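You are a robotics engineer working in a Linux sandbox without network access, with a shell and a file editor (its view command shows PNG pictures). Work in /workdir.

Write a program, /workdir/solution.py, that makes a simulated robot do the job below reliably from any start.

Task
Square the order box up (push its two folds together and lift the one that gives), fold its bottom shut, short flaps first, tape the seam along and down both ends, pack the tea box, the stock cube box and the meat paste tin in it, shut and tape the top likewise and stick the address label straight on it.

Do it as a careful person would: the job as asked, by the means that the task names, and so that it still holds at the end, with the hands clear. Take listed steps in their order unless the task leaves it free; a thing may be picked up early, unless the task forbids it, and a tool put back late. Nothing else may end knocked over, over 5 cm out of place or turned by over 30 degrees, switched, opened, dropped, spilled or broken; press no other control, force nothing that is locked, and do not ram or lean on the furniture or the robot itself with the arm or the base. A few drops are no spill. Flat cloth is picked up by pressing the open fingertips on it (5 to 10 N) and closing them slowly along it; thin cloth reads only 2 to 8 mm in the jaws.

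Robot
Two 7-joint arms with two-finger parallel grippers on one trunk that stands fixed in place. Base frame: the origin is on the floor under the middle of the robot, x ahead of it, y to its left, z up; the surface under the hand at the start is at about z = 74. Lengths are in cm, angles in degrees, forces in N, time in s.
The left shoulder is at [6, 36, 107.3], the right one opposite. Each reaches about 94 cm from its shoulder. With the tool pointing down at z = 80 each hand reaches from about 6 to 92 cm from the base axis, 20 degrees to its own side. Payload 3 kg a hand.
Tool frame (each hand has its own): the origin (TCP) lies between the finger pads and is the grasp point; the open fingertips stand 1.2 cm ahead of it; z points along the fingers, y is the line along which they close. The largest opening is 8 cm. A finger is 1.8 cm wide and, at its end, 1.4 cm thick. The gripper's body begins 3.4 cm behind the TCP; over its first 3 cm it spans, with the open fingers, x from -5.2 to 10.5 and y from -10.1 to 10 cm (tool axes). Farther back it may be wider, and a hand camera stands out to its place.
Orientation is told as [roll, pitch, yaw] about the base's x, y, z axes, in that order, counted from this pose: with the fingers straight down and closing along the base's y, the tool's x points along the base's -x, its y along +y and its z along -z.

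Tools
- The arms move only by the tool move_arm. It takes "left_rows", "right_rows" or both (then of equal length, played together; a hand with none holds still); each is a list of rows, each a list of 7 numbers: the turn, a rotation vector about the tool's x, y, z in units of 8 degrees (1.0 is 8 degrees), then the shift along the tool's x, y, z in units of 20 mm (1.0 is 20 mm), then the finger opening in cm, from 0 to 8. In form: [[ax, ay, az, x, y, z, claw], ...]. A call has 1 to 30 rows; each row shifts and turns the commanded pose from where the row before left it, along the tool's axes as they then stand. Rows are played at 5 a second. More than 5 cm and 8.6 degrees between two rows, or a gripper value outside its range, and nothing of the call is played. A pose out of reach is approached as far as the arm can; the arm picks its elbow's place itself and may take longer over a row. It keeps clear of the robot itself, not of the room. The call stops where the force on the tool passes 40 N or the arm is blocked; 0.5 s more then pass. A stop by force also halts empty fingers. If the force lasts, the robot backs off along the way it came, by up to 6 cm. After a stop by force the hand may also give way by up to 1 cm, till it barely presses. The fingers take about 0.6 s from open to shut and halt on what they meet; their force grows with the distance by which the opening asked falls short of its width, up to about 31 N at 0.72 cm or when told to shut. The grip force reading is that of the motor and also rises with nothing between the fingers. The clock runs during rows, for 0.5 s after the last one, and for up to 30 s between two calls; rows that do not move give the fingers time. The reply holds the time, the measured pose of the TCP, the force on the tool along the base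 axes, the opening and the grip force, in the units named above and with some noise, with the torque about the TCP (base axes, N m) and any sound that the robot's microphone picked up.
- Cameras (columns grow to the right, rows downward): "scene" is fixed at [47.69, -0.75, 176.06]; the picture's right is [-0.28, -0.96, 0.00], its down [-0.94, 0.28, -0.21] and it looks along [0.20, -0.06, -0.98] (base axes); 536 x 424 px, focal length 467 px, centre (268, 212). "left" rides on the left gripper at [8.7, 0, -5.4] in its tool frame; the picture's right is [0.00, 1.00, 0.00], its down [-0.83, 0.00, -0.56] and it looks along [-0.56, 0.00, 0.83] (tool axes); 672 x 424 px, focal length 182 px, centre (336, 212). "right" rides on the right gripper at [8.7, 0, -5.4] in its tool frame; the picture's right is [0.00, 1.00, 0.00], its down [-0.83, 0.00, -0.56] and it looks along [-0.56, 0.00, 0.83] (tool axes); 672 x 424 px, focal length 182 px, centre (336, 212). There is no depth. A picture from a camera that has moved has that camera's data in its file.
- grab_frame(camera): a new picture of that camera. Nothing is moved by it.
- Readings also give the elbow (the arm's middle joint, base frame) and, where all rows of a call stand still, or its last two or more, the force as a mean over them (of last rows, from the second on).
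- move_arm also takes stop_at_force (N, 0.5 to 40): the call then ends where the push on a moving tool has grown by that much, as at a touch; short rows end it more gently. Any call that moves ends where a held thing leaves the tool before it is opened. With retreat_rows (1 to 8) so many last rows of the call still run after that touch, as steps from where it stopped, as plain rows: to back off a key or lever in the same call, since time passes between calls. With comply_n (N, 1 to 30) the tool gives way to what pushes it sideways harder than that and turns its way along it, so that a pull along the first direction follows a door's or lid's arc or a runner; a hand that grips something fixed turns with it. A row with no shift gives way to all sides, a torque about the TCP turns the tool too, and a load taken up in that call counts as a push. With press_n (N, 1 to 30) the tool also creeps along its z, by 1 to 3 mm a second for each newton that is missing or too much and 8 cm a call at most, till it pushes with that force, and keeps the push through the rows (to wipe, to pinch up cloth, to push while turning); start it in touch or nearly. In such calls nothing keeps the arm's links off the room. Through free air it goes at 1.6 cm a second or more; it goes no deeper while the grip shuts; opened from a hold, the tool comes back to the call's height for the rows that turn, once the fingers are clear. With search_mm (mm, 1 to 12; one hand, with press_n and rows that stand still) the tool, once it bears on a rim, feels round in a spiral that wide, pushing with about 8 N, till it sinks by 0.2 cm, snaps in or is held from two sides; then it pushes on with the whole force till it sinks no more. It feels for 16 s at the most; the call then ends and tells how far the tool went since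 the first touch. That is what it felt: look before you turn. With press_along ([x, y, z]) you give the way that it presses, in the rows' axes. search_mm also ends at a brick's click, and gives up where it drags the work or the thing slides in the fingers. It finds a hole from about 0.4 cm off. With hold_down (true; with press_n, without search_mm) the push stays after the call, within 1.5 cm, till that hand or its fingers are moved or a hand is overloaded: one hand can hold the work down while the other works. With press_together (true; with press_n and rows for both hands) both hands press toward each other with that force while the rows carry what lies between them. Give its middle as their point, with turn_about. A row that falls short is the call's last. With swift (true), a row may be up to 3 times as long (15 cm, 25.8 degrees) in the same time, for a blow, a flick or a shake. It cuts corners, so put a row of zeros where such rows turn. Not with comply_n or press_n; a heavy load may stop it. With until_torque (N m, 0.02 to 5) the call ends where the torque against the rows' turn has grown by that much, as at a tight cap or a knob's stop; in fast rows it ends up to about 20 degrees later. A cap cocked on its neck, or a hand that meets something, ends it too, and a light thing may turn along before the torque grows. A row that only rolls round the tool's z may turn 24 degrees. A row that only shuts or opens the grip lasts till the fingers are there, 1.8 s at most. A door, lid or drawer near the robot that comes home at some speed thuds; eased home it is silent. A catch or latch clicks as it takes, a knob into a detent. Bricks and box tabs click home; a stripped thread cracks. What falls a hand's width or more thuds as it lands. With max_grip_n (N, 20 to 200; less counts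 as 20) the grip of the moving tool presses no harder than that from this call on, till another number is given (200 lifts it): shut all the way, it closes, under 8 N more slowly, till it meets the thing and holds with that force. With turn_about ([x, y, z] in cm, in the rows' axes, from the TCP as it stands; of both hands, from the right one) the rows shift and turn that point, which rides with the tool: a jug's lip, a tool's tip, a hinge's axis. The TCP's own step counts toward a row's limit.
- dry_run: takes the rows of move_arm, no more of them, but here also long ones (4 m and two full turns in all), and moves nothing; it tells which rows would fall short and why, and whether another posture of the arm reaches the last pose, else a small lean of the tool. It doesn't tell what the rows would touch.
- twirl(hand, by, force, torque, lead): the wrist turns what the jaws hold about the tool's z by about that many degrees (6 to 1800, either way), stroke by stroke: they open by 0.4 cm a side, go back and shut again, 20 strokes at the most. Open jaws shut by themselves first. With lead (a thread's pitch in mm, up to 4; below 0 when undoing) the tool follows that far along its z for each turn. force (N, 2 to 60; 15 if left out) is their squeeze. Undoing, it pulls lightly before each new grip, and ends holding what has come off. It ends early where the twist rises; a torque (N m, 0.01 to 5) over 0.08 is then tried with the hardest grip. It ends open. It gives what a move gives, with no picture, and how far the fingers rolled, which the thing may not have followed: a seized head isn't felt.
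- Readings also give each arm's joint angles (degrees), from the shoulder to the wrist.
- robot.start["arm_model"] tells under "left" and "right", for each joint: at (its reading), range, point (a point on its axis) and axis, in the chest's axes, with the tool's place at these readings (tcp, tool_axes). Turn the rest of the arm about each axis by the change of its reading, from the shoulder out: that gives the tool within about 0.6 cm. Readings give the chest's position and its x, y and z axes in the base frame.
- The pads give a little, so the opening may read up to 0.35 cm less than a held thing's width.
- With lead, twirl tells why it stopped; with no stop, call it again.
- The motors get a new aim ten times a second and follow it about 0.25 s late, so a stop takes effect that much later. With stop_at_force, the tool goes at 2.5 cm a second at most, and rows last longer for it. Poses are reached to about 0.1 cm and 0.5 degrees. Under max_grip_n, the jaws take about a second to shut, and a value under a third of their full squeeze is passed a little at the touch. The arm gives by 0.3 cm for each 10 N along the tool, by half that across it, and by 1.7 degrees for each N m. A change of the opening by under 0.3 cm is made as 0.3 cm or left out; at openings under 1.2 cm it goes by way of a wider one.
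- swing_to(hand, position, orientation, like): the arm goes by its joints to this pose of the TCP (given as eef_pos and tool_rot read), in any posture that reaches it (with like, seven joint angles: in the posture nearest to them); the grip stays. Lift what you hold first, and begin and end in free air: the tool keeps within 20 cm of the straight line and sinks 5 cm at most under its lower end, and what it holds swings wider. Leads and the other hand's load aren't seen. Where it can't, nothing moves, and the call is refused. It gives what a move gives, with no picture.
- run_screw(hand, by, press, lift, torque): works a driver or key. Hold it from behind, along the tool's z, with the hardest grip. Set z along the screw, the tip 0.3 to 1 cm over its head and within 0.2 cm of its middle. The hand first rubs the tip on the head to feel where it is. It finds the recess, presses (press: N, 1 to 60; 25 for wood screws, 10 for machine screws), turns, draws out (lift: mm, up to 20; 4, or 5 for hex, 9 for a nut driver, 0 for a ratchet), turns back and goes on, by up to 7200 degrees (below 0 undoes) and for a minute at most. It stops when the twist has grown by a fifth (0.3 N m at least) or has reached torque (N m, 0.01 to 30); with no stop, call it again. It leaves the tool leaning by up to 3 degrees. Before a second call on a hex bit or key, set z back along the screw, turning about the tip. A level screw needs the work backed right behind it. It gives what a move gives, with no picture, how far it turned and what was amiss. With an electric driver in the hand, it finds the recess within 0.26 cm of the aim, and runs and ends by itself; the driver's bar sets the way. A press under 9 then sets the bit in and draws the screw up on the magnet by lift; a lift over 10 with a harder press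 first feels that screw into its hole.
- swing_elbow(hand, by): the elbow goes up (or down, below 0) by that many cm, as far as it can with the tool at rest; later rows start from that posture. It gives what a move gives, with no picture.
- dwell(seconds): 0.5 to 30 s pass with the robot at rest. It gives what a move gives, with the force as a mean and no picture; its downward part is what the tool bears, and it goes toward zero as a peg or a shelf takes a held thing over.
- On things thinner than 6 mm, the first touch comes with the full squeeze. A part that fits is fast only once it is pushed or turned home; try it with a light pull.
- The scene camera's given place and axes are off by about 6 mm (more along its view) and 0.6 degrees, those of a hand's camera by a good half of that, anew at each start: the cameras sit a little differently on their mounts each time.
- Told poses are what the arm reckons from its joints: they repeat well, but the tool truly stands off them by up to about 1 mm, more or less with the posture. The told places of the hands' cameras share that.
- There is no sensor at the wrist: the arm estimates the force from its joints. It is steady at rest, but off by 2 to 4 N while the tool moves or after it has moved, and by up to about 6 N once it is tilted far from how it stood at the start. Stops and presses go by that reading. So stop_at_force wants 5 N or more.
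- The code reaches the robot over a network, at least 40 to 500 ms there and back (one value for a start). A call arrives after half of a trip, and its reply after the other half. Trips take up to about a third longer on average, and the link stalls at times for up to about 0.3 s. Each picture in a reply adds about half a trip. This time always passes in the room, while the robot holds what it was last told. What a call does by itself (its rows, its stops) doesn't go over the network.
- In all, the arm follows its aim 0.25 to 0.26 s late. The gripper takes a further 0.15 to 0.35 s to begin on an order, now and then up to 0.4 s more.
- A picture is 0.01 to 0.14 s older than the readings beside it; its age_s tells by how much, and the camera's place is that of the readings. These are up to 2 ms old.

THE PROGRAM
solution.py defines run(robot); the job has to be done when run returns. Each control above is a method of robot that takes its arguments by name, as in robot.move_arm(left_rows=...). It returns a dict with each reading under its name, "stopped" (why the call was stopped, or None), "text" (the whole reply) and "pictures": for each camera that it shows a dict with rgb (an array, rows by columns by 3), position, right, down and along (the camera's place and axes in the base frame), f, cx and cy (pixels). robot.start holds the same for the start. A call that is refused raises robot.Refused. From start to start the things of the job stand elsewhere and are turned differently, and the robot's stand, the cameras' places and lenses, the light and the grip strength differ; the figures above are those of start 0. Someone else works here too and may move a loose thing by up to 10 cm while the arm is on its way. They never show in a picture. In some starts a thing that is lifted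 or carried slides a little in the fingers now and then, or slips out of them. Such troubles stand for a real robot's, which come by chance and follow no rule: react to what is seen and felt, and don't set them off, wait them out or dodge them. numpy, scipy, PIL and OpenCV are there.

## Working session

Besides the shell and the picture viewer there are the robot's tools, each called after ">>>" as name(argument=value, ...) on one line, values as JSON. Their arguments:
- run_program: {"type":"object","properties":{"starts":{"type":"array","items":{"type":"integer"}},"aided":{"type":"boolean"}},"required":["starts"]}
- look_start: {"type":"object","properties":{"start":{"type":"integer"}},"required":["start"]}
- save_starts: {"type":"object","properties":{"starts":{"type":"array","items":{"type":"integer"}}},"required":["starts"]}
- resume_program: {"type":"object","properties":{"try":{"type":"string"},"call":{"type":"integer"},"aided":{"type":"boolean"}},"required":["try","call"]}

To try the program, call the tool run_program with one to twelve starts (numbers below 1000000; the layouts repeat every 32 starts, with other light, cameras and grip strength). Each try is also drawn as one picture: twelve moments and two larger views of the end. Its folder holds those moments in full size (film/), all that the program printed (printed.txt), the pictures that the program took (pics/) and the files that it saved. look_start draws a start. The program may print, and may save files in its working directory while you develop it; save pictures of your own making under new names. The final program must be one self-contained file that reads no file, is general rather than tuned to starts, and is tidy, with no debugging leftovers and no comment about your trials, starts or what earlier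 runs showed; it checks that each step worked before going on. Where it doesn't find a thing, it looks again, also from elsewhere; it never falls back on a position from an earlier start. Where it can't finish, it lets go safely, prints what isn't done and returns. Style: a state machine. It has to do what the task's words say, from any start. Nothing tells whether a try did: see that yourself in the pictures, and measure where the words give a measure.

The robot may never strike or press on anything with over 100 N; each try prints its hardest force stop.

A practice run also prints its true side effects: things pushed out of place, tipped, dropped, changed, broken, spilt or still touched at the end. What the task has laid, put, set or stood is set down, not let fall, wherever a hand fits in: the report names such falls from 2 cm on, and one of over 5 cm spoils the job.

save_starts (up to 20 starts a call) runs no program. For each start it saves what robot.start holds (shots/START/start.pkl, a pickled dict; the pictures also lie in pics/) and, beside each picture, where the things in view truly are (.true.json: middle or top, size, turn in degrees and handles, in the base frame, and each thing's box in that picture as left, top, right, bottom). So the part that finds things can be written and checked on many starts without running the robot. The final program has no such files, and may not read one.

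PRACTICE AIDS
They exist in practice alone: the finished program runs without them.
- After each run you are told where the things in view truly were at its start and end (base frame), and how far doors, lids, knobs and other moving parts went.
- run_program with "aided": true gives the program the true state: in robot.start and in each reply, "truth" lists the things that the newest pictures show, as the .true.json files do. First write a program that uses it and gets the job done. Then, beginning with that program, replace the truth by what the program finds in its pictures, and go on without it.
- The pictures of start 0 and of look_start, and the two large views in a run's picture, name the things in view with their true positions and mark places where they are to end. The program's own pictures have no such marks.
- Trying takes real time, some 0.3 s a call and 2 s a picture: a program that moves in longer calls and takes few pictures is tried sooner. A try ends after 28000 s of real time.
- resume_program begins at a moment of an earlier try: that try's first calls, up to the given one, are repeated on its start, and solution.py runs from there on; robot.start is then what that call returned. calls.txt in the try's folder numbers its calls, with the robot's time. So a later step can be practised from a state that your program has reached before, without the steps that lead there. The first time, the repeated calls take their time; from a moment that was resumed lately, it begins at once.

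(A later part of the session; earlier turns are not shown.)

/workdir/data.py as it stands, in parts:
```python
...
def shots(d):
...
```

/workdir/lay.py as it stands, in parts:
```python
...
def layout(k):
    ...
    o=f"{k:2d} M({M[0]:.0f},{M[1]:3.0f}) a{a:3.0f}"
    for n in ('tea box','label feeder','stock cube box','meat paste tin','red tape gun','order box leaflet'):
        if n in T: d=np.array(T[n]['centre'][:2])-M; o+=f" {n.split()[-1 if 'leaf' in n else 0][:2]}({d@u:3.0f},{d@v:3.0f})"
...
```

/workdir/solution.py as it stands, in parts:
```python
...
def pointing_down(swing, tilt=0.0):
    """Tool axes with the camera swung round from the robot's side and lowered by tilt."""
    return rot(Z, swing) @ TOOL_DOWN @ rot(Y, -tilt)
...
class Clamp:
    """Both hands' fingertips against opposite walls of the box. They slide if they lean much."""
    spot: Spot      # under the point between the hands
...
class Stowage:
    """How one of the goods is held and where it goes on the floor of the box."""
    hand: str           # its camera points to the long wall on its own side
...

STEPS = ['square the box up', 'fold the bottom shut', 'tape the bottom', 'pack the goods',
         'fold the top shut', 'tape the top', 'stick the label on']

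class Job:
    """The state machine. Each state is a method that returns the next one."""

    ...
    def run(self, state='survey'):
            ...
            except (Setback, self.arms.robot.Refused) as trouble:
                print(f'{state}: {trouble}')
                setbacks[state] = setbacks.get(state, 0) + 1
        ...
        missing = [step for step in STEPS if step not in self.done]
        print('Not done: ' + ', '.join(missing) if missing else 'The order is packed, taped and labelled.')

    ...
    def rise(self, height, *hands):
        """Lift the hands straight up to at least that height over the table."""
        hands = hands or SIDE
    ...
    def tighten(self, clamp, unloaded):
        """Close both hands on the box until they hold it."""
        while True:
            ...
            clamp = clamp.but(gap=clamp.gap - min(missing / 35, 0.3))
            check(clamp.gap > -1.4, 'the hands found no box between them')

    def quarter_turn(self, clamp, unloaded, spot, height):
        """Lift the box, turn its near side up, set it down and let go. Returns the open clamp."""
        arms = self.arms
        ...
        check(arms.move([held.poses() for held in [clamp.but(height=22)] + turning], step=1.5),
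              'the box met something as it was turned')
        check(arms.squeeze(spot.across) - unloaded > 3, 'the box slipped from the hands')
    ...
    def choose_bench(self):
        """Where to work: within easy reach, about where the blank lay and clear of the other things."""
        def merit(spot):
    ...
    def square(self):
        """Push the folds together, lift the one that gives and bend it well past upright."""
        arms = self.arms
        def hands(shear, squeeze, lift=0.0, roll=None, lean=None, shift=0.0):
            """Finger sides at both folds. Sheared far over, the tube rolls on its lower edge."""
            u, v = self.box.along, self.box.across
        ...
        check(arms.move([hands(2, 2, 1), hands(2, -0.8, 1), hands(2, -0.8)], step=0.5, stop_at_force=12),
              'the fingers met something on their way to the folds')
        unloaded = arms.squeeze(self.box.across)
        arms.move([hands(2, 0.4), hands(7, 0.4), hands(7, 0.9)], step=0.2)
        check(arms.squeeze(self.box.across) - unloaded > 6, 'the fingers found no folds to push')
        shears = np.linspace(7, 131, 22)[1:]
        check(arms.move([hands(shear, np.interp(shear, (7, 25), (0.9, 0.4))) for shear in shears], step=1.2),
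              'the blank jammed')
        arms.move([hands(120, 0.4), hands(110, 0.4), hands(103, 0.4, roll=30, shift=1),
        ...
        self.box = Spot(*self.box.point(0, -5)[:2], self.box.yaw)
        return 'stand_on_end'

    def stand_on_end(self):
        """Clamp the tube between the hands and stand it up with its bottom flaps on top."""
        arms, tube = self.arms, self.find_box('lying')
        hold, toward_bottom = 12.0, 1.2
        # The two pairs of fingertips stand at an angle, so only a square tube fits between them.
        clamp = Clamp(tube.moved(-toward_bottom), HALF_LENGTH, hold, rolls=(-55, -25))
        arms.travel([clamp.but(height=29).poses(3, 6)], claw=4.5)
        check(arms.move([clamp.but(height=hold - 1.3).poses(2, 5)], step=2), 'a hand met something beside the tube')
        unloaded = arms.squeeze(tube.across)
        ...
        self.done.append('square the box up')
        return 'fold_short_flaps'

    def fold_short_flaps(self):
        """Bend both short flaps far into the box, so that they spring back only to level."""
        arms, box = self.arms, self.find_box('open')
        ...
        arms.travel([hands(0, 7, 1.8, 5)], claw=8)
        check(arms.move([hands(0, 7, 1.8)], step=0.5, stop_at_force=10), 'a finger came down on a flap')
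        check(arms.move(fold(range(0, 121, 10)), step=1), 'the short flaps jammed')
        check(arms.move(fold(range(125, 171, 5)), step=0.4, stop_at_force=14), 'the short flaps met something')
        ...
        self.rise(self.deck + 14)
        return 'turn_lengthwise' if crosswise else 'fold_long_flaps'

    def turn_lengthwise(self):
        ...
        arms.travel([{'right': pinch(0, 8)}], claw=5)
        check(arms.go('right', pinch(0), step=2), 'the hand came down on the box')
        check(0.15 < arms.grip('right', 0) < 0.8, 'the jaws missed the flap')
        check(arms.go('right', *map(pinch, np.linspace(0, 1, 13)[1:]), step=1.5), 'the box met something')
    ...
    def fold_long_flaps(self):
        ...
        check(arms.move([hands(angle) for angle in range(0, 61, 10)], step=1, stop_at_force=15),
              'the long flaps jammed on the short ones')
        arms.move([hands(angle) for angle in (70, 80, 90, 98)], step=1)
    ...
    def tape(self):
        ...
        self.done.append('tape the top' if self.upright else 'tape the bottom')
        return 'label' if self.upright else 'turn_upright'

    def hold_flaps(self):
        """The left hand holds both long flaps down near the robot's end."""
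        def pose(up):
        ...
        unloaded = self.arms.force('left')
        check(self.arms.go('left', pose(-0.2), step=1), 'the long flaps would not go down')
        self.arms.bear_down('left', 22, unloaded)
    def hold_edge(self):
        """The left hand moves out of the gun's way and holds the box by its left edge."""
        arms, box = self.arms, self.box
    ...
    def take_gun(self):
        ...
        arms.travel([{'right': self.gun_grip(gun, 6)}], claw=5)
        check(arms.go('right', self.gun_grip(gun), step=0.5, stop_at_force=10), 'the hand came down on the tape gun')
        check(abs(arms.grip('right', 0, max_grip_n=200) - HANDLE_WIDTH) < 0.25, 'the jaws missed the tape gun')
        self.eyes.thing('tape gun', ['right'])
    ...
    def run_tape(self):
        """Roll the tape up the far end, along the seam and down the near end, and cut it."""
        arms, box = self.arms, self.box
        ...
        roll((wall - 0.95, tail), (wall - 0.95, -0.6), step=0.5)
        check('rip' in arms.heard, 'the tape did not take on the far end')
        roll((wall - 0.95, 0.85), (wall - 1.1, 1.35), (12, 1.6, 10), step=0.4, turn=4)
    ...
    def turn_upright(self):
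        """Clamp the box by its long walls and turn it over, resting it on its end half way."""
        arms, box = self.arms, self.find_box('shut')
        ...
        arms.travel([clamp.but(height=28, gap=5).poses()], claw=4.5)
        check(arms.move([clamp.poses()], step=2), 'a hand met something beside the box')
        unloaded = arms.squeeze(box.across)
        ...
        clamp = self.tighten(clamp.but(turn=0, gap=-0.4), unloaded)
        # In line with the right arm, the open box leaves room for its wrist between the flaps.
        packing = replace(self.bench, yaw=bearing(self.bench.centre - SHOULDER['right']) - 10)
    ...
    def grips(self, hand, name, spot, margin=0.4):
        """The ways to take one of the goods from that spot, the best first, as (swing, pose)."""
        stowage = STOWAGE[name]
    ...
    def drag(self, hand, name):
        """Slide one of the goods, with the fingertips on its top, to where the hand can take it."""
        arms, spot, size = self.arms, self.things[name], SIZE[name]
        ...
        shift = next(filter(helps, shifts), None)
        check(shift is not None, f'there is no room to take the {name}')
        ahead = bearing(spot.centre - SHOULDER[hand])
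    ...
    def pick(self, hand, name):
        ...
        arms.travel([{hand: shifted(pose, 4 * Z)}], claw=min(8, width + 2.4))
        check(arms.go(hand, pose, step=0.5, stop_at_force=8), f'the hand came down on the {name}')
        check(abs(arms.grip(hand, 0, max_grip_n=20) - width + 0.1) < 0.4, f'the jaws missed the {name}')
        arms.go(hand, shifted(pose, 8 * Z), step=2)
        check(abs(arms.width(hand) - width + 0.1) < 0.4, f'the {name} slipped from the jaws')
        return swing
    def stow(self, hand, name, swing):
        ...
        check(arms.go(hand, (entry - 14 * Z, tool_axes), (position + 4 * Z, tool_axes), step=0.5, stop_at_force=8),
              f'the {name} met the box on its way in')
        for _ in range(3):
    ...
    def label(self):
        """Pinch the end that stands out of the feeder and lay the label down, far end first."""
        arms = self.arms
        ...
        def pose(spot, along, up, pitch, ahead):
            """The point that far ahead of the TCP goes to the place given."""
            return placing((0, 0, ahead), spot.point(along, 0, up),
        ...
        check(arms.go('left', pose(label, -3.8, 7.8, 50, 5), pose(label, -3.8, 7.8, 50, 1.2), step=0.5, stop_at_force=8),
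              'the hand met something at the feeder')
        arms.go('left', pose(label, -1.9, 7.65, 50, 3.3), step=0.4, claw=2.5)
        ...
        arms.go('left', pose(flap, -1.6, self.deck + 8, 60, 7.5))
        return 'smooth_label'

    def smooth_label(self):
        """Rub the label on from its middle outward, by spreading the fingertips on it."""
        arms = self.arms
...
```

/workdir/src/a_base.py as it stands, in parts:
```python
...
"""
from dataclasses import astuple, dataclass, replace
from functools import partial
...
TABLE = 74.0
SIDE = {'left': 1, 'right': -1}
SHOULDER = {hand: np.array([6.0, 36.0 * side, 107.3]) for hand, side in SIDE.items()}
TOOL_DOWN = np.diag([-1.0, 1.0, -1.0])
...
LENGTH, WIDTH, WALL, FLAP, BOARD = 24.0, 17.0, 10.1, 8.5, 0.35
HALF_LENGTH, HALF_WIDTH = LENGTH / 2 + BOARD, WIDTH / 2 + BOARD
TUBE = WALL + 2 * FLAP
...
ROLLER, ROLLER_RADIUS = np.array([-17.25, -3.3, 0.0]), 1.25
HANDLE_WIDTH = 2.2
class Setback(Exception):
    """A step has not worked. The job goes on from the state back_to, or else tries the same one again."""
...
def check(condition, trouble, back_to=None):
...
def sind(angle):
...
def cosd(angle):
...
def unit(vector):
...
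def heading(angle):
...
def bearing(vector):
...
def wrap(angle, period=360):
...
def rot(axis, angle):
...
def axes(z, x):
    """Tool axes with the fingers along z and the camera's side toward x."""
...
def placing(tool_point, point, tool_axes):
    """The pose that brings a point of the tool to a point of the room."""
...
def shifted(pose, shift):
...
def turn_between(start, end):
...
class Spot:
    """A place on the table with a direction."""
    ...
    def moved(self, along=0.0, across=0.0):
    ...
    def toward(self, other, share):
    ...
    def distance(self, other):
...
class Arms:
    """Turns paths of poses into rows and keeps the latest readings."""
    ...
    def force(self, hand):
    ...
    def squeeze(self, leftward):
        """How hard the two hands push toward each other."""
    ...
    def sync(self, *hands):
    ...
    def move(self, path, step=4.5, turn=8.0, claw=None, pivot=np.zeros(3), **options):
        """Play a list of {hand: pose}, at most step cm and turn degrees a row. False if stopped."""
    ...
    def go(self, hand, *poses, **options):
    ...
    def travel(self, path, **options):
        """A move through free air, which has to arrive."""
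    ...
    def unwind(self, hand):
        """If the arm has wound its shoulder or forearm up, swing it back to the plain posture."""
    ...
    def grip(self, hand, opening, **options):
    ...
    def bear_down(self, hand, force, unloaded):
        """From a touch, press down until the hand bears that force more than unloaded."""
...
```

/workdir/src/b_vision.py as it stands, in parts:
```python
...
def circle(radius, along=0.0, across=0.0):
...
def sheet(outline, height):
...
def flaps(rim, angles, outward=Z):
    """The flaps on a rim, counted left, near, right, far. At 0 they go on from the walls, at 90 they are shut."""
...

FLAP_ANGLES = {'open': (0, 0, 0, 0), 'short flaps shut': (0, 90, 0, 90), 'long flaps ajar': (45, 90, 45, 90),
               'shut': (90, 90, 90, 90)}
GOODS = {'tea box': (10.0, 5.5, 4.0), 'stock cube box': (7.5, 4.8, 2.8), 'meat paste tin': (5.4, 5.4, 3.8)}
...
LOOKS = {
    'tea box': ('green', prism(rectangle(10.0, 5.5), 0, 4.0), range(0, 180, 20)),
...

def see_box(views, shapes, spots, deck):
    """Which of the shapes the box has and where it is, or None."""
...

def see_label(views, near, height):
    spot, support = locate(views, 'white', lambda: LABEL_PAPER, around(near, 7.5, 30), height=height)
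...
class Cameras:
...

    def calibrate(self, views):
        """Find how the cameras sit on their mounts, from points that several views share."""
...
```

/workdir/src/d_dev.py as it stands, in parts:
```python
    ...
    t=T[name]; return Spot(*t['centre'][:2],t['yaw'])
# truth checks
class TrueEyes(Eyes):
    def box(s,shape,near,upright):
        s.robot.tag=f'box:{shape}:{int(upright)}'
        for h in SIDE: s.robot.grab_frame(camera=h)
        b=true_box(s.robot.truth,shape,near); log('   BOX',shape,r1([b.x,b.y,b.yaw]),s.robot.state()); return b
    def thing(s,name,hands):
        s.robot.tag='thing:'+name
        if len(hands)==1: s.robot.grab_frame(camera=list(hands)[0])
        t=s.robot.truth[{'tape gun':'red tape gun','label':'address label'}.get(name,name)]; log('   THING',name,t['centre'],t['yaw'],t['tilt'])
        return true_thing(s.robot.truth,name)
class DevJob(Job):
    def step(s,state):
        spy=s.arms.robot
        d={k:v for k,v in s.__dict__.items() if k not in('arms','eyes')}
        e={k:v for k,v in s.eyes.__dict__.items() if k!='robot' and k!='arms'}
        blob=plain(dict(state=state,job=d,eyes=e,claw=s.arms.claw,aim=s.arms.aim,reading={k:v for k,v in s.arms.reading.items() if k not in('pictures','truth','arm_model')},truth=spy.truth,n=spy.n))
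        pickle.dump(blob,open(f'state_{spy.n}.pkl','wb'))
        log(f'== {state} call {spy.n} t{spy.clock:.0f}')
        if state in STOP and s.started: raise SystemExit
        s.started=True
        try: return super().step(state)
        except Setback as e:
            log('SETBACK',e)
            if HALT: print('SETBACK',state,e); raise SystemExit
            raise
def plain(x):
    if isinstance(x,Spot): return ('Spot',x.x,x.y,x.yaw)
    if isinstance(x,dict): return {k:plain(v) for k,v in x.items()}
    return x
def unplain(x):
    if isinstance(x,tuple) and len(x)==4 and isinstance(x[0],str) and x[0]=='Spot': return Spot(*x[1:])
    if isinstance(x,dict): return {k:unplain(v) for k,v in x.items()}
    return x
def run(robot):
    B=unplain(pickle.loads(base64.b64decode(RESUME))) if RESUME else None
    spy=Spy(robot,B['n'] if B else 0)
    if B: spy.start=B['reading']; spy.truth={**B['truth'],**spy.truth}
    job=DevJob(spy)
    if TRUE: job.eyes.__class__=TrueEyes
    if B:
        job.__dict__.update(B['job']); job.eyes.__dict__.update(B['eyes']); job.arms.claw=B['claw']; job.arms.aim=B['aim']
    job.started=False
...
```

```bash
cd /workdir; cat > src/c_job.py <<'EOF'


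# --------------------------------------------------------------- clearance

def wrist_of(pose):
    return pose[0] - 20.7 * pose[1][:, 2]


def hand_outline(hand, pose, opening):
    """Points on the outside of a gripper and of the wrist's housing, which faces the elbow."""
    body = product((-2.2, 2.2), np.linspace(-10, 10, 9), (-3.4, -10))
    block = product((-5.2,), (-1.5, 1.5), (-4.6, -8))
    camera = product((6, 8, 10.5), (-1.5, 1.5), (-4.6, -7.5))
    fingers = product((-0.9, 0.9), np.outer((-1, 1), (opening / 2, opening / 2 + 1.4)).ravel(), (1.2,))
    gripper = np.vstack([*body, *block, *camera, *fingers, sheet(circle(5), -14), sheet(circle(5), -20)])
    housing = np.vstack([sheet(circle(5.5, 8.8), side) for side in (-5, 2, 9.5)])[:, (0, 2, 1)]
    wrist_axes = axes(pose[1][:, 2], (SHOULDER[hand] - wrist_of(pose)) / 2 + 22 * Z)
    return np.vstack([pose[0] + gripper @ pose[1].T, wrist_of(pose) + housing @ wrist_axes.T])


def footprint(spot, length, width):
    return np.array([spot.point(a * length / 2, b * width / 2, 1) for a, b in product(np.linspace(-1, 1, 5), repeat=2)])


def clearance(points, spot, blocks):
    """How far the points keep from blocks that stand on the table; below 0 inside one."""
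    blocks = np.array(blocks, float)
    local = (np.atleast_2d(points) - spot.centre) @ np.column_stack([spot.along, spot.across, Z])
    excess = np.abs(local[:, None] - sheet(blocks[:, 3:], 0)) - blocks[:, :3] * (0.5, 0.5, 1)
    return np.min(np.linalg.norm(np.maximum(excess, 0), axis=2) + np.minimum(excess.max(axis=2), 0))


def spare_reach(hand, pose):
    """How much farther the arm could stretch."""
    offset = (SHOULDER[hand] - wrist_of(pose)) @ pose[1]
    return 70.5 - np.hypot(offset[2], np.linalg.norm(offset[:2]) - 8.8)


def pointing_down(swing, tilt=0.0):
    """Tool axes with the camera swung round from the robot's side and lowered by tilt."""
    return rot(Z, swing) @ TOOL_DOWN @ rot(Y, -tilt)


# --------------------------------------------------------------------- job

@dataclass(frozen=True)
class Clamp:
    """Both hands' fingertips against opposite walls of the box. They slide if they lean much."""
    spot: Spot      # under the point between the hands
    half: float     # from that point to the walls
    height: float
    rolls: tuple    # of the left and the right hand, from the camera pointing up
    gap: float = 0.0
    turn: float = 0.0

    TIP = np.array([0.9, 0.0, 1.2])
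    LEAN = 12

    def but(self, **changes):
        return replace(self, **changes)

    def poses(self, *gaps):
        across, poses = self.spot.across, {}
        for (hand, side), roll, gap in zip(SIDE.items(), self.rolls, gaps or [self.gap] * 2):
            tool_axes = rot(across, roll + self.turn) @ axes(-side * across * cosd(self.LEAN) - Z * sind(self.LEAN), Z)
            poses[hand] = placing(self.TIP, self.spot.point(0, side * (self.half + gap), self.height), tool_axes)
        return poses


@dataclass(frozen=True)
class Stowage:
    """How one of the goods is held and where it goes on the floor of the box."""
    hand: str           # its camera points to the long wall on its own side
    place: tuple        # the middle of the thing, along and across the box
    overhang: float     # how far that lies from the TCP toward the camera
    grip_height: float  # the TCP above its underside
    tilt: float = 0.0   # of the hand alone, toward its camera
    lean: float = 0.0   # of hand and thing, away from the robot
    spare: float = 0.0  # left under it, so that the fingers keep off its neighbour


# The hand all but fills the box, and the short flaps sweep its ends when they are
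# creased. So the goods go in near the middle, the lowest first.
STOWAGE = {
    'stock cube box': Stowage('right', (-3.8, -0.5), 2.75, 2.1, lean=20.0),
    'meat paste tin': Stowage('right', (1.55, 5.2), -0.7, 3.3, tilt=16.0),
    'tea box': Stowage('left', (1.75, -3.1), -0.45, 3.7, spare=0.5),
}

# Where the left hand goes to calibrate its camera (x, y, height, swing, tilt); the right one mirrors it.
SURVEY = [(50, 24, 29, 0, 40), (62, 38, 30, 25, 5), (66, 26, 28, -30, -5), (68, 32, 30, -85, 15), (60, 30, 30, -45, 25),
          (58, 20, 38, 10, 5)]

# Where the hands go to look at the work: x, to either side of the box, height and tilt.
VIEWPOINTS = [(49, 22, 39, 20), (56, 34, 38, 12), (44, 17, 44, 22)]

# The shapes that the box goes through, each with the state that takes it on from there.
STAGES = {'flat': 'square', 'lying': 'stand_on_end', 'open': 'fold_short_flaps', 'short flaps shut': 'fold_long_flaps',
          'long flaps ajar': 'tape', 'shut': 'inspect_tape'}

STEPS = ['square the box up', 'fold the bottom shut', 'tape the bottom', 'pack the goods',
         'fold the top shut', 'tape the top', 'stick the label on']


class Job:
    """The state machine. Each state is a method that returns the next one."""

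    TRIES = 5

    def __init__(self, robot):
        self.arms = Arms(robot)
        self.cameras = Cameras(robot)
        self.box = Spot(65, -8, 0)  # until it has been seen: in front of the robot
        self.bench = None
        self.things = {}
        self.gun_home = None
        self.upright = False
        self.packed = set()
        self.done = set()

    def run(self, state='calibrate'):
        setbacks = Counter()
        while state and max(setbacks.values(), default=0) < self.TRIES:
            try:
                state = self.step(state)
            except (Setback, self.arms.robot.Refused) as trouble:
                print(f'{state}: {trouble}')
                setbacks[state, self.end, len(self.packed)] += 1
                self.withdraw()
                state = getattr(trouble, 'back_to', None) or state
        missing = [step for step in STEPS if step not in self.done]
        print('Not done: ' + ', '.join(missing) if missing else 'The order is packed, taped and labelled.')

    def step(self, state):
        return getattr(self, state)()

    def withdraw(self):
        """Let go and take the hands up. A state puts down what it carries before it fails."""
        for hand in SIDE:
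            self.arms.sync(hand)
            self.arms.grip(hand, min(self.arms.width(hand) + 1.5, 8))
        self.rise(self.deck + 15)

    def rise(self, height, *hands):
        """Lift the hands straight up to at least that height over the table."""
        hands = hands or SIDE
        self.arms.sync(*hands)
        self.arms.shift({hand: max(0, TABLE + height - self.arms.aim[hand][0][2]) * Z for hand in hands})

    # ---- what is where

    @property
    def end(self):
        """The end of the box that is up."""
        return 'top' if self.upright else 'bottom'

    @property
    def deck(self):
        """The height of that end when it is shut."""
        return 10.64 if self.upright else 18.87

    def seek(self, what, see):
        """Look with both hands, from one viewpoint after another, until see finds it in the views."""
        for x, aside, up, tilt in VIEWPOINTS:
            self.arms.travel([{hand: (np.array([x, self.box.y + side * aside, TABLE + up]), pointing_down(0, tilt))
                               for hand, side in SIDE.items()}], claw=8)
            for hand in SIDE:
                self.arms.unwind(hand)
            found = see(self.cameras.look(*SIDE))
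            if found:
                return found
        raise Setback(f'the {what} is not to be seen')

    def find_box(self, shape, *others):
        """Look at the box and at what is round it. If it has one of the other shapes, go to the state for that."""
        def see(views):
            for name, spot in self.things.items():
                self.things[name] = see_thing(views, name, near=spot) or spot
            return next(filter(None, (see_box(views, (shape, *others), self.box.yaw + turn, self.deck)
                                      for turn in (0, -60, 60))), None)

        seen, self.box = self.seek('box', see)
        check(seen == shape, f'the box is not as expected ({seen})', back_to=STAGES[seen])
        return self.box

    def check_box_stayed(self, shape):
        """A last look from where the hands are."""
        found = see_box(self.cameras.look(*SIDE), [shape], self.box.yaw, self.deck)
        check(not found or found[1].distance(self.box) < 1.5, 'the box has been moved')

    def find_thing(self, name):
        self.things[name] = self.seek(name, lambda views: see_thing(views, name))
        return self.things[name]

    def look_closely(self, hand, name):
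        """Whether the thing has stayed where it was seen."""
        before = self.things[name]
        found = see_thing(self.cameras.look(hand), name, near=before, sure=0.45)
        check(found, f'the {name} is not where it was')
        self.things[name] = found
        return found.distance(before) < 1.5

    def room(self, points, *ignored):
        """How far the points keep from the things on the table."""
        return min(clearance(points, spot, BLOCKS[name]) for name, spot in self.things.items() if name not in ignored)

    def room_by_box(self, points, *ignored):
        block = (2 * HALF_LENGTH, 2 * HALF_WIDTH, self.deck + FLAP, 0, 0)
        return min(self.room(points, *ignored), clearance(points, self.box, [block]))

    # ---- getting to know the table

    def calibrate(self):
        views = []
        for x, y, up, swing, tilt in SURVEY:
            self.arms.travel([{hand: (np.array([x, side * y - 4, TABLE + up]), pointing_down(side * swing, tilt))
                               for hand, side in SIDE.items()}], claw=8)
            views += self.cameras.look(*SIDE)
        self.cameras.calibrate(views)
        return 'survey'

    def survey(self):
        self.find_box('flat')
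        for name in LOOKS:
            self.find_thing(name)
        return 'square'

    # ---- squaring the box up

    @staticmethod
    def tube_clamp(tube):
        """The two pairs of fingertips stand at an angle, so only a square tube fits between them."""
        return Clamp(tube.moved(-1.2), HALF_LENGTH, 12.0, rolls=(-55, -25))

    def choose_rest(self, blank):
        """Where to slide the blank while it is opened, so that both hands can get at the tube."""
        def merit(spot):
            tube = spot.moved(0, -6.5)
            poses = self.tube_clamp(tube).but(height=10.7).poses(2, 5)
            room = min(self.room(hand_outline(hand, pose, 4.5)) for hand, pose in poses.items())
            reach = min(spare_reach(hand, pose) for hand, pose in poses.items())
            return (min(room - 1.2, 0) + 0.3 * min(reach - 9, 0) + 0.5 * min(self.room(footprint(tube, TUBE, 32)), 0)
                    - 0.08 * spot.distance(blank) - 0.04 * abs(spot.yaw - blank.yaw))

        return max((replace(blank.moved(0, shift), yaw=blank.yaw + turn)
                    for shift, turn in product(range(0, 7, 2), range(-16, 17, 4))), key=merit)

    def square(self):
        """Push the folds together, lift the one that gives and bend it well past upright."""
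        arms, blank = self.arms, self.find_box('flat', 'lying')
        rest = self.choose_rest(blank)

        def hands(shear, squeeze, lift=0.0, roll=None, lean=None, shift=0.0):
            """Finger sides at both folds. Sheared far over, the tube rolls on its lower edge."""
            spot = blank.toward(rest, ramp(shear, 25, 80))
            u, v = spot.along, spot.across
            if roll is None:
                roll = ramp(shear, 40, 80) * bearing((LENGTH + WIDTH * cosd(shear), WIDTH * sind(shear)))
                lift += np.interp(shear, (7, 22, 60, 80), (0, 3, 3, 0)) if cramped else 0
            if lean is None:
                lean = max(0, shear - roll - 42) - (22 * ramp(shear, 25, 10) if cramped else 0)
            left = LENGTH * (v * cosd(roll) + Z * sind(roll))
            right = WIDTH * (-v * cosd(shear - roll) + Z * sind(shear - roll))
            edge = spot.point(0, -shift - (left + right) @ v / 2, BOARD + lift)
            gap = 0.25 * ramp(shear, 2, 90) - squeeze
            steep = shear - roll - lean
            dodge = max(0, 4.3 * sind(steep) - 5.8 * cosd(steep)) / sind(shear - roll)
            return {'left': placing((-0.9, 0, 1.2), edge + left + (gap + dodge) * v, rot(u, -lean) @ axes(-Z, v)),
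                    'right': placing((-0.9, 0, 1.0), edge + right - gap * v, axes(-Z, -v))}

        cramped = self.room(hand_outline('left', (blank.point(0, 22.5, 1.5), axes(-Z, blank.across)), 4), *GOODS) < 1.5
        arms.travel([hands(2, 0, 22), hands(2, 2, 9)], claw=4)
        self.check_box_stayed('flat')

        # Coming down inside the folds and moving out nudges aside what lies too near them.
        arms.travel([hands(2, 2, 5)])
        check(arms.move([hands(2, 2, 1), hands(2, -0.8, 1), hands(2, -0.8)], step=0.5, stop_at_force=12),
              'the fingers met something on their way to the folds')
        unloaded = arms.squeeze(blank.across)
        arms.move([hands(2, 0.4), hands(7, 0.4), hands(7, 0.9)], step=0.2)
        check(arms.squeeze(blank.across) - unloaded > 6, 'the fingers found no folds to push')
        check(arms.move([hands(shear, np.interp(shear, (7, 25), (0.9, 0.4))) for shear in np.linspace(7, 131, 22)[1:]],
                        step=1.2), 'the blank jammed')
        arms.move([hands(120, 0.4), hands(110, 0.4), hands(103, 0.4, roll=30, shift=1),
                   hands(98, 0.4, roll=20, lean=36, shift=2), hands(92, 0.4, roll=10, lean=30, shift=3),
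                   hands(86, 0.4, roll=4, lean=20, shift=3), hands(80, 0.4, roll=0, lean=10, shift=3)], step=1.2)
        arms.move([hands(80, -2, roll=0, lean=10, shift=3), hands(80, -3, 3, roll=0, lean=0, shift=3)], step=0.5)
        arms.shift({'left': 14 * Z, 'right': 2 * Z - 3 * rest.across})
        self.rise(26)
        self.box = rest.moved(0, -6.5)
        return 'stand_on_end'

    def choose_bench(self):
        """Where to work: within easy reach, about where the blank lay and clear of the other things."""
        def merit(spot):
            room = min(self.room(spot.centre) - 17.5, self.room(spot.centre, *GOODS, 'tape gun') - 21)
            return min(room, 0) + 0.1 * min(room, 4) - 0.05 * abs(spot.y + 8) - 0.1 * abs(spot.x - 62)

        xs = np.maximum(np.arange(60, 66), self.box.x - 11)
        return max((Spot(x, self.box.y + dy, -12) for x, dy in product(xs, range(-8, 19))), key=merit)

    def tighten(self, clamp, unloaded):
        """Close both hands on the box until they hold it."""
        while True:
            self.arms.move([clamp.poses()], step=0.4)
            missing = 11 - (self.arms.squeeze(clamp.spot.across) - unloaded)
            if missing < 1.5:
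                return clamp
            clamp = clamp.but(gap=clamp.gap - min(missing / 35, 0.3))
            check(clamp.gap > -1.4, 'the hands found no box between them')

    def quarter_turn(self, clamp, unloaded, spot, height):
        """Lift the box, turn its near side up, set it down and let go. Returns the open clamp."""
        arms = self.arms
        way = [clamp.but(spot=clamp.spot.toward(spot, turn / 90), height=22, turn=turn) for turn in range(0, 91, 15)]
        turned = arms.move([held.poses() for held in way], step=1.5)
        above, clamp = (way[-1], way[-1].but(height=height + 0.1)) if turned else (way[0], clamp)
        arms.move([above.poses(), clamp.but(height=clamp.height + 3).poses()], step=1.5)
        held = arms.squeeze(spot.across) - unloaded > 3
        arms.move([clamp.poses(), clamp.poses(), clamp.poses(2, 2)], step=0.4)
        check(turned and held, 'the box was not turned')
        return clamp.but(gap=2)

    def leave(self, clamp):
        self.arms.move([clamp.but(height=clamp.height + 6, gap=3).poses(), clamp.but(height=34, gap=8).poses()])

    def stand_on_end(self):
        """Clamp the tube between the hands and stand it up with its bottom flaps on top."""
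        arms, tube = self.arms, self.find_box('lying', 'flat', 'open')
        self.bench = self.choose_bench()
        clamp = self.tube_clamp(tube)
        hold, low = clamp.height, clamp.but(height=clamp.height - 1.3)
        arms.travel([clamp.but(height=29).poses(3, 6)], claw=4.5)
        check(arms.move([low.poses(2, 5)], step=2), 'a hand met something beside the tube')
        unloaded = arms.squeeze(tube.across)
        arms.move([low.poses(0.3, 2), clamp.but(height=hold - 0.4).poses(0, 0.8), clamp.poses(-0.2, -0.2)], step=0.4)
        clamp = self.tighten(clamp.but(height=hold + 0.3, gap=-0.4), unloaded)
        clamp = self.tighten(clamp.but(height=hold + 1.5), unloaded)
        spot = Spot(self.bench.x + hold - HALF_WIDTH, self.bench.y, 0)
        self.leave(self.quarter_turn(clamp, unloaded, spot, TUBE / 2 + clamp.spot.distance(tube)))
        self.box = replace(self.bench, yaw=-90)
        return 'fold_short_flaps'

    # ---- folding an end shut

    def slide_box(self, goal, *shapes):
        """Look at the box. Unless it stands at the goal, take it by a long flap and slide it there."""
        arms, start = self.arms, self.find_box(*shapes)
        if start.distance(goal) < 2.5 and abs(start.yaw - goal.yaw) < 6:
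            return start

        def pinch(share, up=0.0):
            spot = start.toward(goal, share)
            return (spot.point(0, -(WIDTH + BOARD) / 2, self.deck + FLAP - 2.3 + up),
                    pointing_down(spot.yaw + (180 if min(start.yaw, goal.yaw) < -55 else 0)))

        arms.travel([{'right': pinch(0, 8)}], claw=5)
        check(arms.go('right', pinch(0), step=2), 'the hand came down on the box')
        check(0.15 < arms.grip('right', 0, max_grip_n=200) < 0.8, 'the jaws missed the flap')
        check(arms.go('right', *map(pinch, np.linspace(0, 1, 13)[1:]), step=1.5), 'the box met something')
        arms.grip('right', 4)
        arms.go('right', pinch(1, 8))
        arms.travel([{'right': pinch(0.3, 12)}])
        self.box = goal
        box = self.find_box(*shapes)
        check(box.distance(goal) < 3 and abs(box.yaw - goal.yaw) < 7, 'the box did not follow the hand')
        return box

    def fold_short_flaps(self):
        """Bend both short flaps far into the box, so that they spring back only to level."""
        arms, hinge = self.arms, self.deck - 0.62
        if self.upright:
            box = self.slide_box(replace(self.bench, yaw=-38), 'open', 'short flaps shut')
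        else:
            box = self.find_box('open', 'lying', 'short flaps shut')
            self.done.add('square the box up')

        def hands(angle, radius, gap=0.0, up=0.0):
            poses = {}
            for hand, side in SIDE.items():
                out = -side * box.along
                aside = side * box.across if box.yaw > -55 else -box.across
                tool_axes = rot(np.cross(Z, out), -15 * ramp(angle, 50, 0)) @ axes(-Z, aside * cosd(28) + out * sind(28))
                inner = -np.sign(tool_axes[:, 1] @ out)
                tip = (0.9 * ramp(angle, 70, 100), inner * (5.4 - 1.4 * ramp(angle, 70, 100)), 1.2)
                flap, face = Z * cosd(angle) - out * sind(angle), out * cosd(angle) + Z * sind(angle)
                point = box.point(up=hinge + up) + LENGTH / 2 * out + 2 * aside + radius * flap + (BOARD + gap) * face
                poses[hand] = placing(tip, point, tool_axes)
            return poses

        def fold(angles):
            return [hands(angle, np.interp(angle, (0, 90, 128, 135), (7, 5, 4, 3.8))) for angle in angles]

        arms.travel([hands(0, 7, 1.8, 5)], claw=8)
        check(arms.move([hands(0, 7, 1.8)], step=0.5, stop_at_force=10), 'a finger came down on a flap')
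        check(arms.move(fold(range(0, 121, 10)), step=1), 'the short flaps jammed')
        for angle in range(130, 171, 10):
            if not arms.move(fold((angle - 5, angle)), step=0.4, stop_at_force=14):
                break
        arms.move([dict(arms.aim)] * 10)
        arms.move([hands(back, 4.2) for back in range(angle - 20, 69, -10)], step=1)
        self.rise(self.deck + 14)
        return 'fold_long_flaps'

    def fold_long_flaps(self):
        arms, box = self.arms, self.slide_box(self.bench, 'short flaps shut', 'open', 'long flaps ajar')

        def hands(angle, gap=0.0, up=0.0):
            poses = {}
            for hand, side in SIDE.items():
                out = side * box.across
                flap, face = Z * cosd(angle) - out * sind(angle), out * cosd(angle) + Z * sind(angle)
                point = (box.point(0, side * WIDTH / 2, self.deck - 0.27 + up)
                         + max(3.75, 6 - angle / 40) * flap + (BOARD + gap) * face)
                poses[hand] = placing((np.interp(angle, (55, 75), (-0.9, 0.9)), 0, 1.2), point,
                                      rot(np.cross(Z, out), 25) @ axes(-Z, out))
            return poses

        arms.travel([hands(0, 3, 8)], claw=5)
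        arms.move([hands(0, 1.5)], step=2)
        check(arms.move([hands(angle) for angle in range(0, 61, 10)], step=1, stop_at_force=15),
              'the long flaps jammed on the short ones', back_to='fold_short_flaps')
        arms.move([hands(angle) for angle in (70, 80, 90, 98)], step=1)
        arms.move([hands(angle) for angle in range(80, 19, -10)], step=1)
        arms.move([hands(20, 3, 10)])
        return 'tape'

    # ---- taping

    def tape(self):
        self.find_thing('tape gun')
        self.find_box('long flaps ajar', 'short flaps shut', 'shut')
        self.done.add(f'fold the {self.end} shut')
        self.lay_strip()
        return 'inspect_tape'

    def inspect_tape(self):
        box = self.find_box('shut', 'long flaps ajar')
        if not see_tape(self.cameras.look(*SIDE), box, self.deck):
            self.lay_strip()
            raise Setback('the seam needed another strip of tape')
        self.done.add(f'tape the {self.end}')
        return 'label' if self.upright else 'turn_upright'

    def lay_strip(self):
        self.hold_flaps()
        self.take_gun()
        try:
            self.run_tape()
        finally:
            self.return_gun()
        self.rise(self.deck + 12, 'left')

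    def hold_flaps(self):
        """The left hand holds both long flaps down near the robot's end."""
        def pose(up):
            return placing((0.9, 0, 1.2), self.box.point(-8, 0, self.deck + up),
                           rot(self.box.across, -25) @ axes(-Z, -self.box.along))

        self.arms.travel([{'left': pose(10)}], claw=8)
        unloaded = self.arms.force('left')
        check(self.arms.go('left', pose(-0.2), step=1), 'the long flaps would not go down')
        self.arms.bear_down('left', 22, unloaded)

    def hold_edge(self):
        """The left hand moves out of the gun's way and holds the box by its left edge."""
        arms, box = self.arms, self.box

        def pose(across, up):
            return placing((-0.9, 0, 1.2), box.point(2, across, self.deck + up),
                           axes(-box.across * sind(55) - Z * cosd(55), Z))

        position, tool_axes = arms.aim['left']
        aside = position + 8 * Z + 24 * box.across
        arms.go('left', (position + 5 * Z, tool_axes), (aside, axes(-Z, -box.along)), step=3)
        arms.travel([{'left': p} for p in ((aside, axes(-Z, -box.across)), pose(15, 4), pose(7.6, 1.2))], claw=6)
        unloaded = arms.force('left')
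        arms.go('left', pose(7.6, -0.2), step=0.4)
        arms.bear_down('left', 20, unloaded)

    @staticmethod
    def gun_grip(gun, up=0.0):
        return gun.point(up=2.9 + up), axes(-Z, -gun.along)

    def gun_waiting(self):
        return self.box.point(4, -28, 29), axes(self.box.across, Z)

    def holds_gun(self):
        return abs(self.arms.width('right') - HANDLE_WIDTH) < 0.4

    def take_gun(self):
        arms = self.arms
        for up, back in ((22, 6), (12, 2)):
            arms.travel([{'right': shifted(self.gun_grip(self.things['tape gun'], up), -back * X)}], claw=8)
            self.look_closely('right', 'tape gun')
        gun = self.things['tape gun']
        arms.travel([{'right': self.gun_grip(gun, 6)}], claw=5)
        check(arms.go('right', self.gun_grip(gun), step=0.5, stop_at_force=10), 'the hand came down on the tape gun')
        arms.grip('right', 0, max_grip_n=200)
        check(self.holds_gun(), 'the jaws missed the tape gun')
        self.gun_home = self.gun_home or gun
        arms.go('right', self.gun_grip(gun, 18), step=2.5)

    def run_tape(self):
        """Roll the tape up the far end, along the seam and down the near end, and cut it."""
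        arms, box = self.arms, self.box
        roller, tail = ROLLER.copy(), -6.1

        def gun(along, up, tilt=0.0, across=0.0):
            return placing(roller, box.point(along, across, self.deck + up),
                           rot(box.across, -tilt) @ axes(box.across, Z))

        def roll(*points, **options):
            """Whether tape was heard coming off the roll."""
            arms.go('right', *[gun(*point) for point in points], pivot=roller, **options)
            check(arms.width('right') > 1, 'the tape gun slipped from the jaws')
            return 'rip' in arms.heard

        def roller_at():
            offset = arms.point('right', roller) - box.point(up=self.deck)
            return offset @ box.along, offset[2]

        check(self.holds_gun(), 'the tape gun slipped from the jaws')
        arms.travel([{'right': pose} for pose in (self.gun_waiting(), gun(15.5, -2, 0, -15), gun(15.5, tail))],
                    step=2.5, turn=6)
        arms.sync('right')
        wall = HALF_LENGTH + ROLLER_RADIUS
        if not roll((wall - 0.95, tail), (wall - 0.95, -0.6), step=0.5):
            roll((15.5, -0.6), (15.5, -0.6, 0, -15), step=2)
            raise Setback('the tape did not take on the far end')
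        roll((wall - 0.95, 0.85), (wall - 1.1, 1.35), (12, 1.6, 10), step=0.4, turn=4)
        roll((12, 0.3, 10), step=0.1, stop_at_force=6)
        roller[0] -= roller_at()[1] - ROLLER_RADIUS
        level = ROLLER_RADIUS - 0.22
        roll((12, level + 0.05, 10), (10, level, 18), (6, level, 20), step=0.5)
        self.hold_edge()
        roll((-10, level, 20), step=0.7)
        roll((-11, level, 40), (-11.5, level - 0.25, 60), (-12.2, level - 0.35, 78), step=0.4, turn=5)
        roll((-13.5, 0.5, 78), (-14, -0.3, 78), (-14, -0.9, 78), step=0.3)
        roll(*[(-14, -0.9, 78)] * 5, press_n=6, press_along=(gun(0, 0, 78)[1].T @ box.along).tolist())
        arms.sync('right')
        wall = min(roller_at()[0] + 0.45, -11)
        roll((wall, tail, 78), step=0.5)
        for tilt in (46, 41, 37, 33):
            roll((wall, tail, tilt), step=0.5, turn=3)
            if 'snap' in arms.heard:
                break
        roll((wall - 5, tail, tilt), step=1)
        arms.go('right', gun(wall - 5, 0, tilt), gun(wall - 5, 0, 10, -24), step=2.5, turn=6)

    def return_gun(self):
        arms = self.arms
        if arms.width('right') > 1:
            arms.go('right', self.gun_waiting(), self.gun_grip(self.gun_home, 18), step=2.5, turn=6)
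            arms.sync('right')
            arms.go('right', self.gun_grip(self.gun_home, 3), step=2.5)
            arms.go('right', self.gun_grip(self.gun_home, -0.2), step=0.3, stop_at_force=7)
            self.things['tape gun'] = self.gun_home
        arms.grip('right', 5)
        self.rise(24, 'right')

    # ---- packing

    def packing_spot(self):
        """In line with the right arm, the open box leaves room for its wrist between the flaps."""
        return replace(self.bench, yaw=bearing(self.bench.centre - SHOULDER['right']) - 10)

    def turn_upright(self):
        """Clamp the box by its long walls and turn it over, resting it on its end half way."""
        arms, box = self.arms, self.find_box('shut')
        first_hold, last_hold, off_centre = 13.2, 9.0, 3.0
        clamp = Clamp(box.moved(-off_centre), HALF_WIDTH, first_hold, rolls=(-35, -35), gap=2)
        arms.travel([clamp.but(height=28, gap=5).poses()], claw=4.5)
        check(arms.move([clamp.poses()], step=2), 'a hand met something beside the box')
        unloaded = arms.squeeze(box.across)
        clamp = self.tighten(clamp.but(gap=-0.4), unloaded)
        clamp = self.quarter_turn(clamp, unloaded, self.bench, HALF_LENGTH + off_centre)

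        clamp = clamp.but(spot=self.bench.moved(self.deck - first_hold - last_hold), height=HALF_LENGTH + off_centre,
                          rolls=(-90, -90))
        arms.travel([clamp.but(turn=turn).poses() for turn in (75, 0)])
        unloaded = arms.squeeze(box.across)
        clamp = self.tighten(clamp.but(turn=0, gap=-0.4), unloaded)
        self.leave(self.quarter_turn(clamp, unloaded, self.packing_spot().moved(off_centre), last_hold))
        self.box, self.upright = self.packing_spot(), True
        return 'pack'

    def pack(self):
        name = next(name for name in STOWAGE if name not in self.packed)
        self.slide_box(self.packing_spot(), 'open')
        self.find_thing(name)
        for _ in range(3):
            if self.grips(name, self.things[name]):
                break
            self.drag(name)
            self.find_box('open')
            self.find_thing(name)
        self.carry(name, *self.pick(name))
        self.packed.add(name)
        del self.things[name]
        if len(self.packed) < len(STOWAGE):
            return 'pack'
        self.done.add('pack the goods')
        return 'fold_short_flaps'

    def grips(self, name, spot, margin=0.4, ignored=()):
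        """The ways to take one of the goods from that spot, the best first, as (swing, pose)."""
        stowage = STOWAGE[name]
        easy = bearing(spot.centre - SHOULDER[stowage.hand]) - 30 * SIDE[stowage.hand]
        ways = []
        for turn in range(0, 360, 20 if stowage.tilt else 180):
            swing = easy + wrap(spot.yaw + turn - easy)
            pose = (spot.point(up=stowage.grip_height) + stowage.overhang * heading(swing),
                    pointing_down(swing, stowage.tilt))
            if abs(swing - easy) < 125 and spare_reach(stowage.hand, pose) > margin + 0.5:
                room = self.room_by_box(hand_outline(stowage.hand, pose, min(8, GOODS[name][1] + 2.4)), name, *ignored)
                if room > margin:
                    ways.append((abs(swing - easy) / 100 - min(room, 2), swing, pose))
        return [way[1:] for way in sorted(ways, key=lambda way: way[0])]

    def choose_drag(self, name):
        """The shortest slide that lets the hand take the thing; if need be one that shoves other goods."""
        spot = self.things[name]
        corners = footprint(spot, *GOODS[name][:2])
        shifts = sorted((np.array([dx, dy, 0.0]) for dx, dy in product(range(-16, 17, 2), repeat=2)), key=np.linalg.norm)
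        for (shoved, margin), shift in product(product(((), GOODS), (1.5, 0.7)), shifts[1:]):
            goal = Spot(spot.x + shift[0], spot.y + shift[1], spot.yaw)
            if goal.x >= min(spot.x, self.box.x - 7) and self.grips(name, goal, margin, shoved):
                rooms = [self.room_by_box(corners + share * shift, name, *shoved) for share in np.linspace(0, 1, 6)]
                if min(rooms) > min(rooms[0], 1) - 0.1:
                    return shift
        raise Setback(f'there is no room to take the {name}')

    def drag(self, name):
        """Slide one of the goods, with the fingertips on its top, to where the hand can take it."""
        arms, hand, spot, size = self.arms, STOWAGE[name].hand, self.things[name], GOODS[name]
        shift = self.choose_drag(name)
        ahead = bearing(spot.centre - SHOULDER[hand])
        top = spot.point(up=size[2]) + unit(shift) * 1.2 + spot.along * (unit(shift) @ spot.along) * (size[0] - size[1]) / 2

        def room(pose):
            return min(3, spare_reach(hand, pose), *(self.room_by_box(hand_outline(hand, shifted(pose, share * shift), 1), name)
                                                     for share in (0, 0.5, 1)))

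        pose = max((placing((0.9, 0, 1.2), top, rot(heading(ahead + 90), -10) @ pointing_down(ahead - SIDE[hand] * turn))
                    for turn in range(-30, 91, 15)), key=room)
        arms.travel([{hand: shifted(pose, 22 * Z - 8 * heading(ahead))}, {hand: shifted(pose, 2 * Z)}], claw=1)
        arms.go(hand, shifted(pose, -0.4 * Z), step=0.3, stop_at_force=6)
        arms.sync(hand)
        arms.shift({hand: shift}, step=0.6, press_n=7, press_along=(pose[1].T @ -Z).tolist())
        self.rise(24, hand)

    def holds(self, name):
        return abs(self.arms.width(STOWAGE[name].hand) - GOODS[name][1] + 0.1) < 0.4

    def pick(self, name):
        """Take hold of one of the goods. Returns how, as grips does."""
        arms, hand = self.arms, STOWAGE[name].hand
        ways = self.grips(name, self.things[name])
        check(ways, f'there is no room to take the {name}')
        swing, pose = ways[0]
        arms.travel([{hand: (pose[0] + 26 * Z - 6 * X, pointing_down(swing / 2))}, {hand: shifted(pose, 11 * Z)}])
        check(self.look_closely(hand, name), f'the {name} has been moved')
        ways = self.grips(name, self.things[name], margin=-0.3)
        check(ways, f'there is no room to take the {name}')
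        swing, pose = min(ways, key=lambda way: np.linalg.norm(turn_between(pose[1], way[1][1])))
        arms.travel([{hand: shifted(pose, 4 * Z)}], claw=min(8, GOODS[name][1] + 2.4))
        check(arms.go(hand, pose, step=0.5, stop_at_force=8), f'the hand came down on the {name}')
        arms.grip(hand, 0, max_grip_n=20)
        check(self.holds(name), f'the jaws missed the {name}')
        return swing, pose

    def carry(self, name, swing, start):
        """Take the thing over the box and stow it; failing that, put it back."""
        arms, box, stowage = self.arms, self.box, STOWAGE[name]
        hand, width = stowage.hand, GOODS[name][1]
        final_swing = box.yaw - 90 * SIDE[hand]
        lean = rot(box.across, stowage.lean)
        # It comes down on the lower edge of its far side.
        edge = lean @ (stowage.overhang * SIDE[hand] * box.across + width / 2 * box.along - stowage.grip_height * Z)
        goal = (box.point(stowage.place[0] + width / 2, stowage.place[1], 2 * BOARD + stowage.spare) - edge,
                lean @ pointing_down(final_swing, stowage.tilt))
        entry = box.point(0.65 * (goal[0] - box.centre) @ box.along, (goal[0] - box.centre) @ box.across, 25), goal[1]
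        way = [shifted(start, 8 * Z), shifted(start, (TABLE + 25 - start[0][2]) * Z - 3 * X),
               (sheet([(start[0] + entry[0])[:2] / 2], TABLE + 26)[0], pointing_down((swing + final_swing) / 2, stowage.tilt)),
               entry]
        arms.go(hand, way[0], step=2)
        check(self.holds(name), f'the {name} slipped from the jaws')
        try:
            arms.travel([{hand: pose} for pose in way[1:]], step=3)
            self.stow(name, entry, goal)
        except Setback:
            self.rise(25, hand)
            if self.holds(name):
                arms.go(hand, *way[-2::-1], step=3)
                arms.go(hand, start, step=0.5, stop_at_force=8)
            raise

    def stow(self, name, entry, goal):
        arms, box, stowage = self.arms, self.box, STOWAGE[name]
        hand = stowage.hand
        check(self.holds(name), f'the {name} slipped from the jaws')
        check(arms.go(hand, shifted(entry, -14 * Z), shifted(goal, 4 * Z), step=0.5, stop_at_force=8),
              f'the {name} met the box on its way in')
        for _ in range(3):
            arms.go(hand, goal, step=0.3, stop_at_force=6)
            short = arms.pose(hand)[0][2] - goal[0][2]
            if short < 1.5:
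                break
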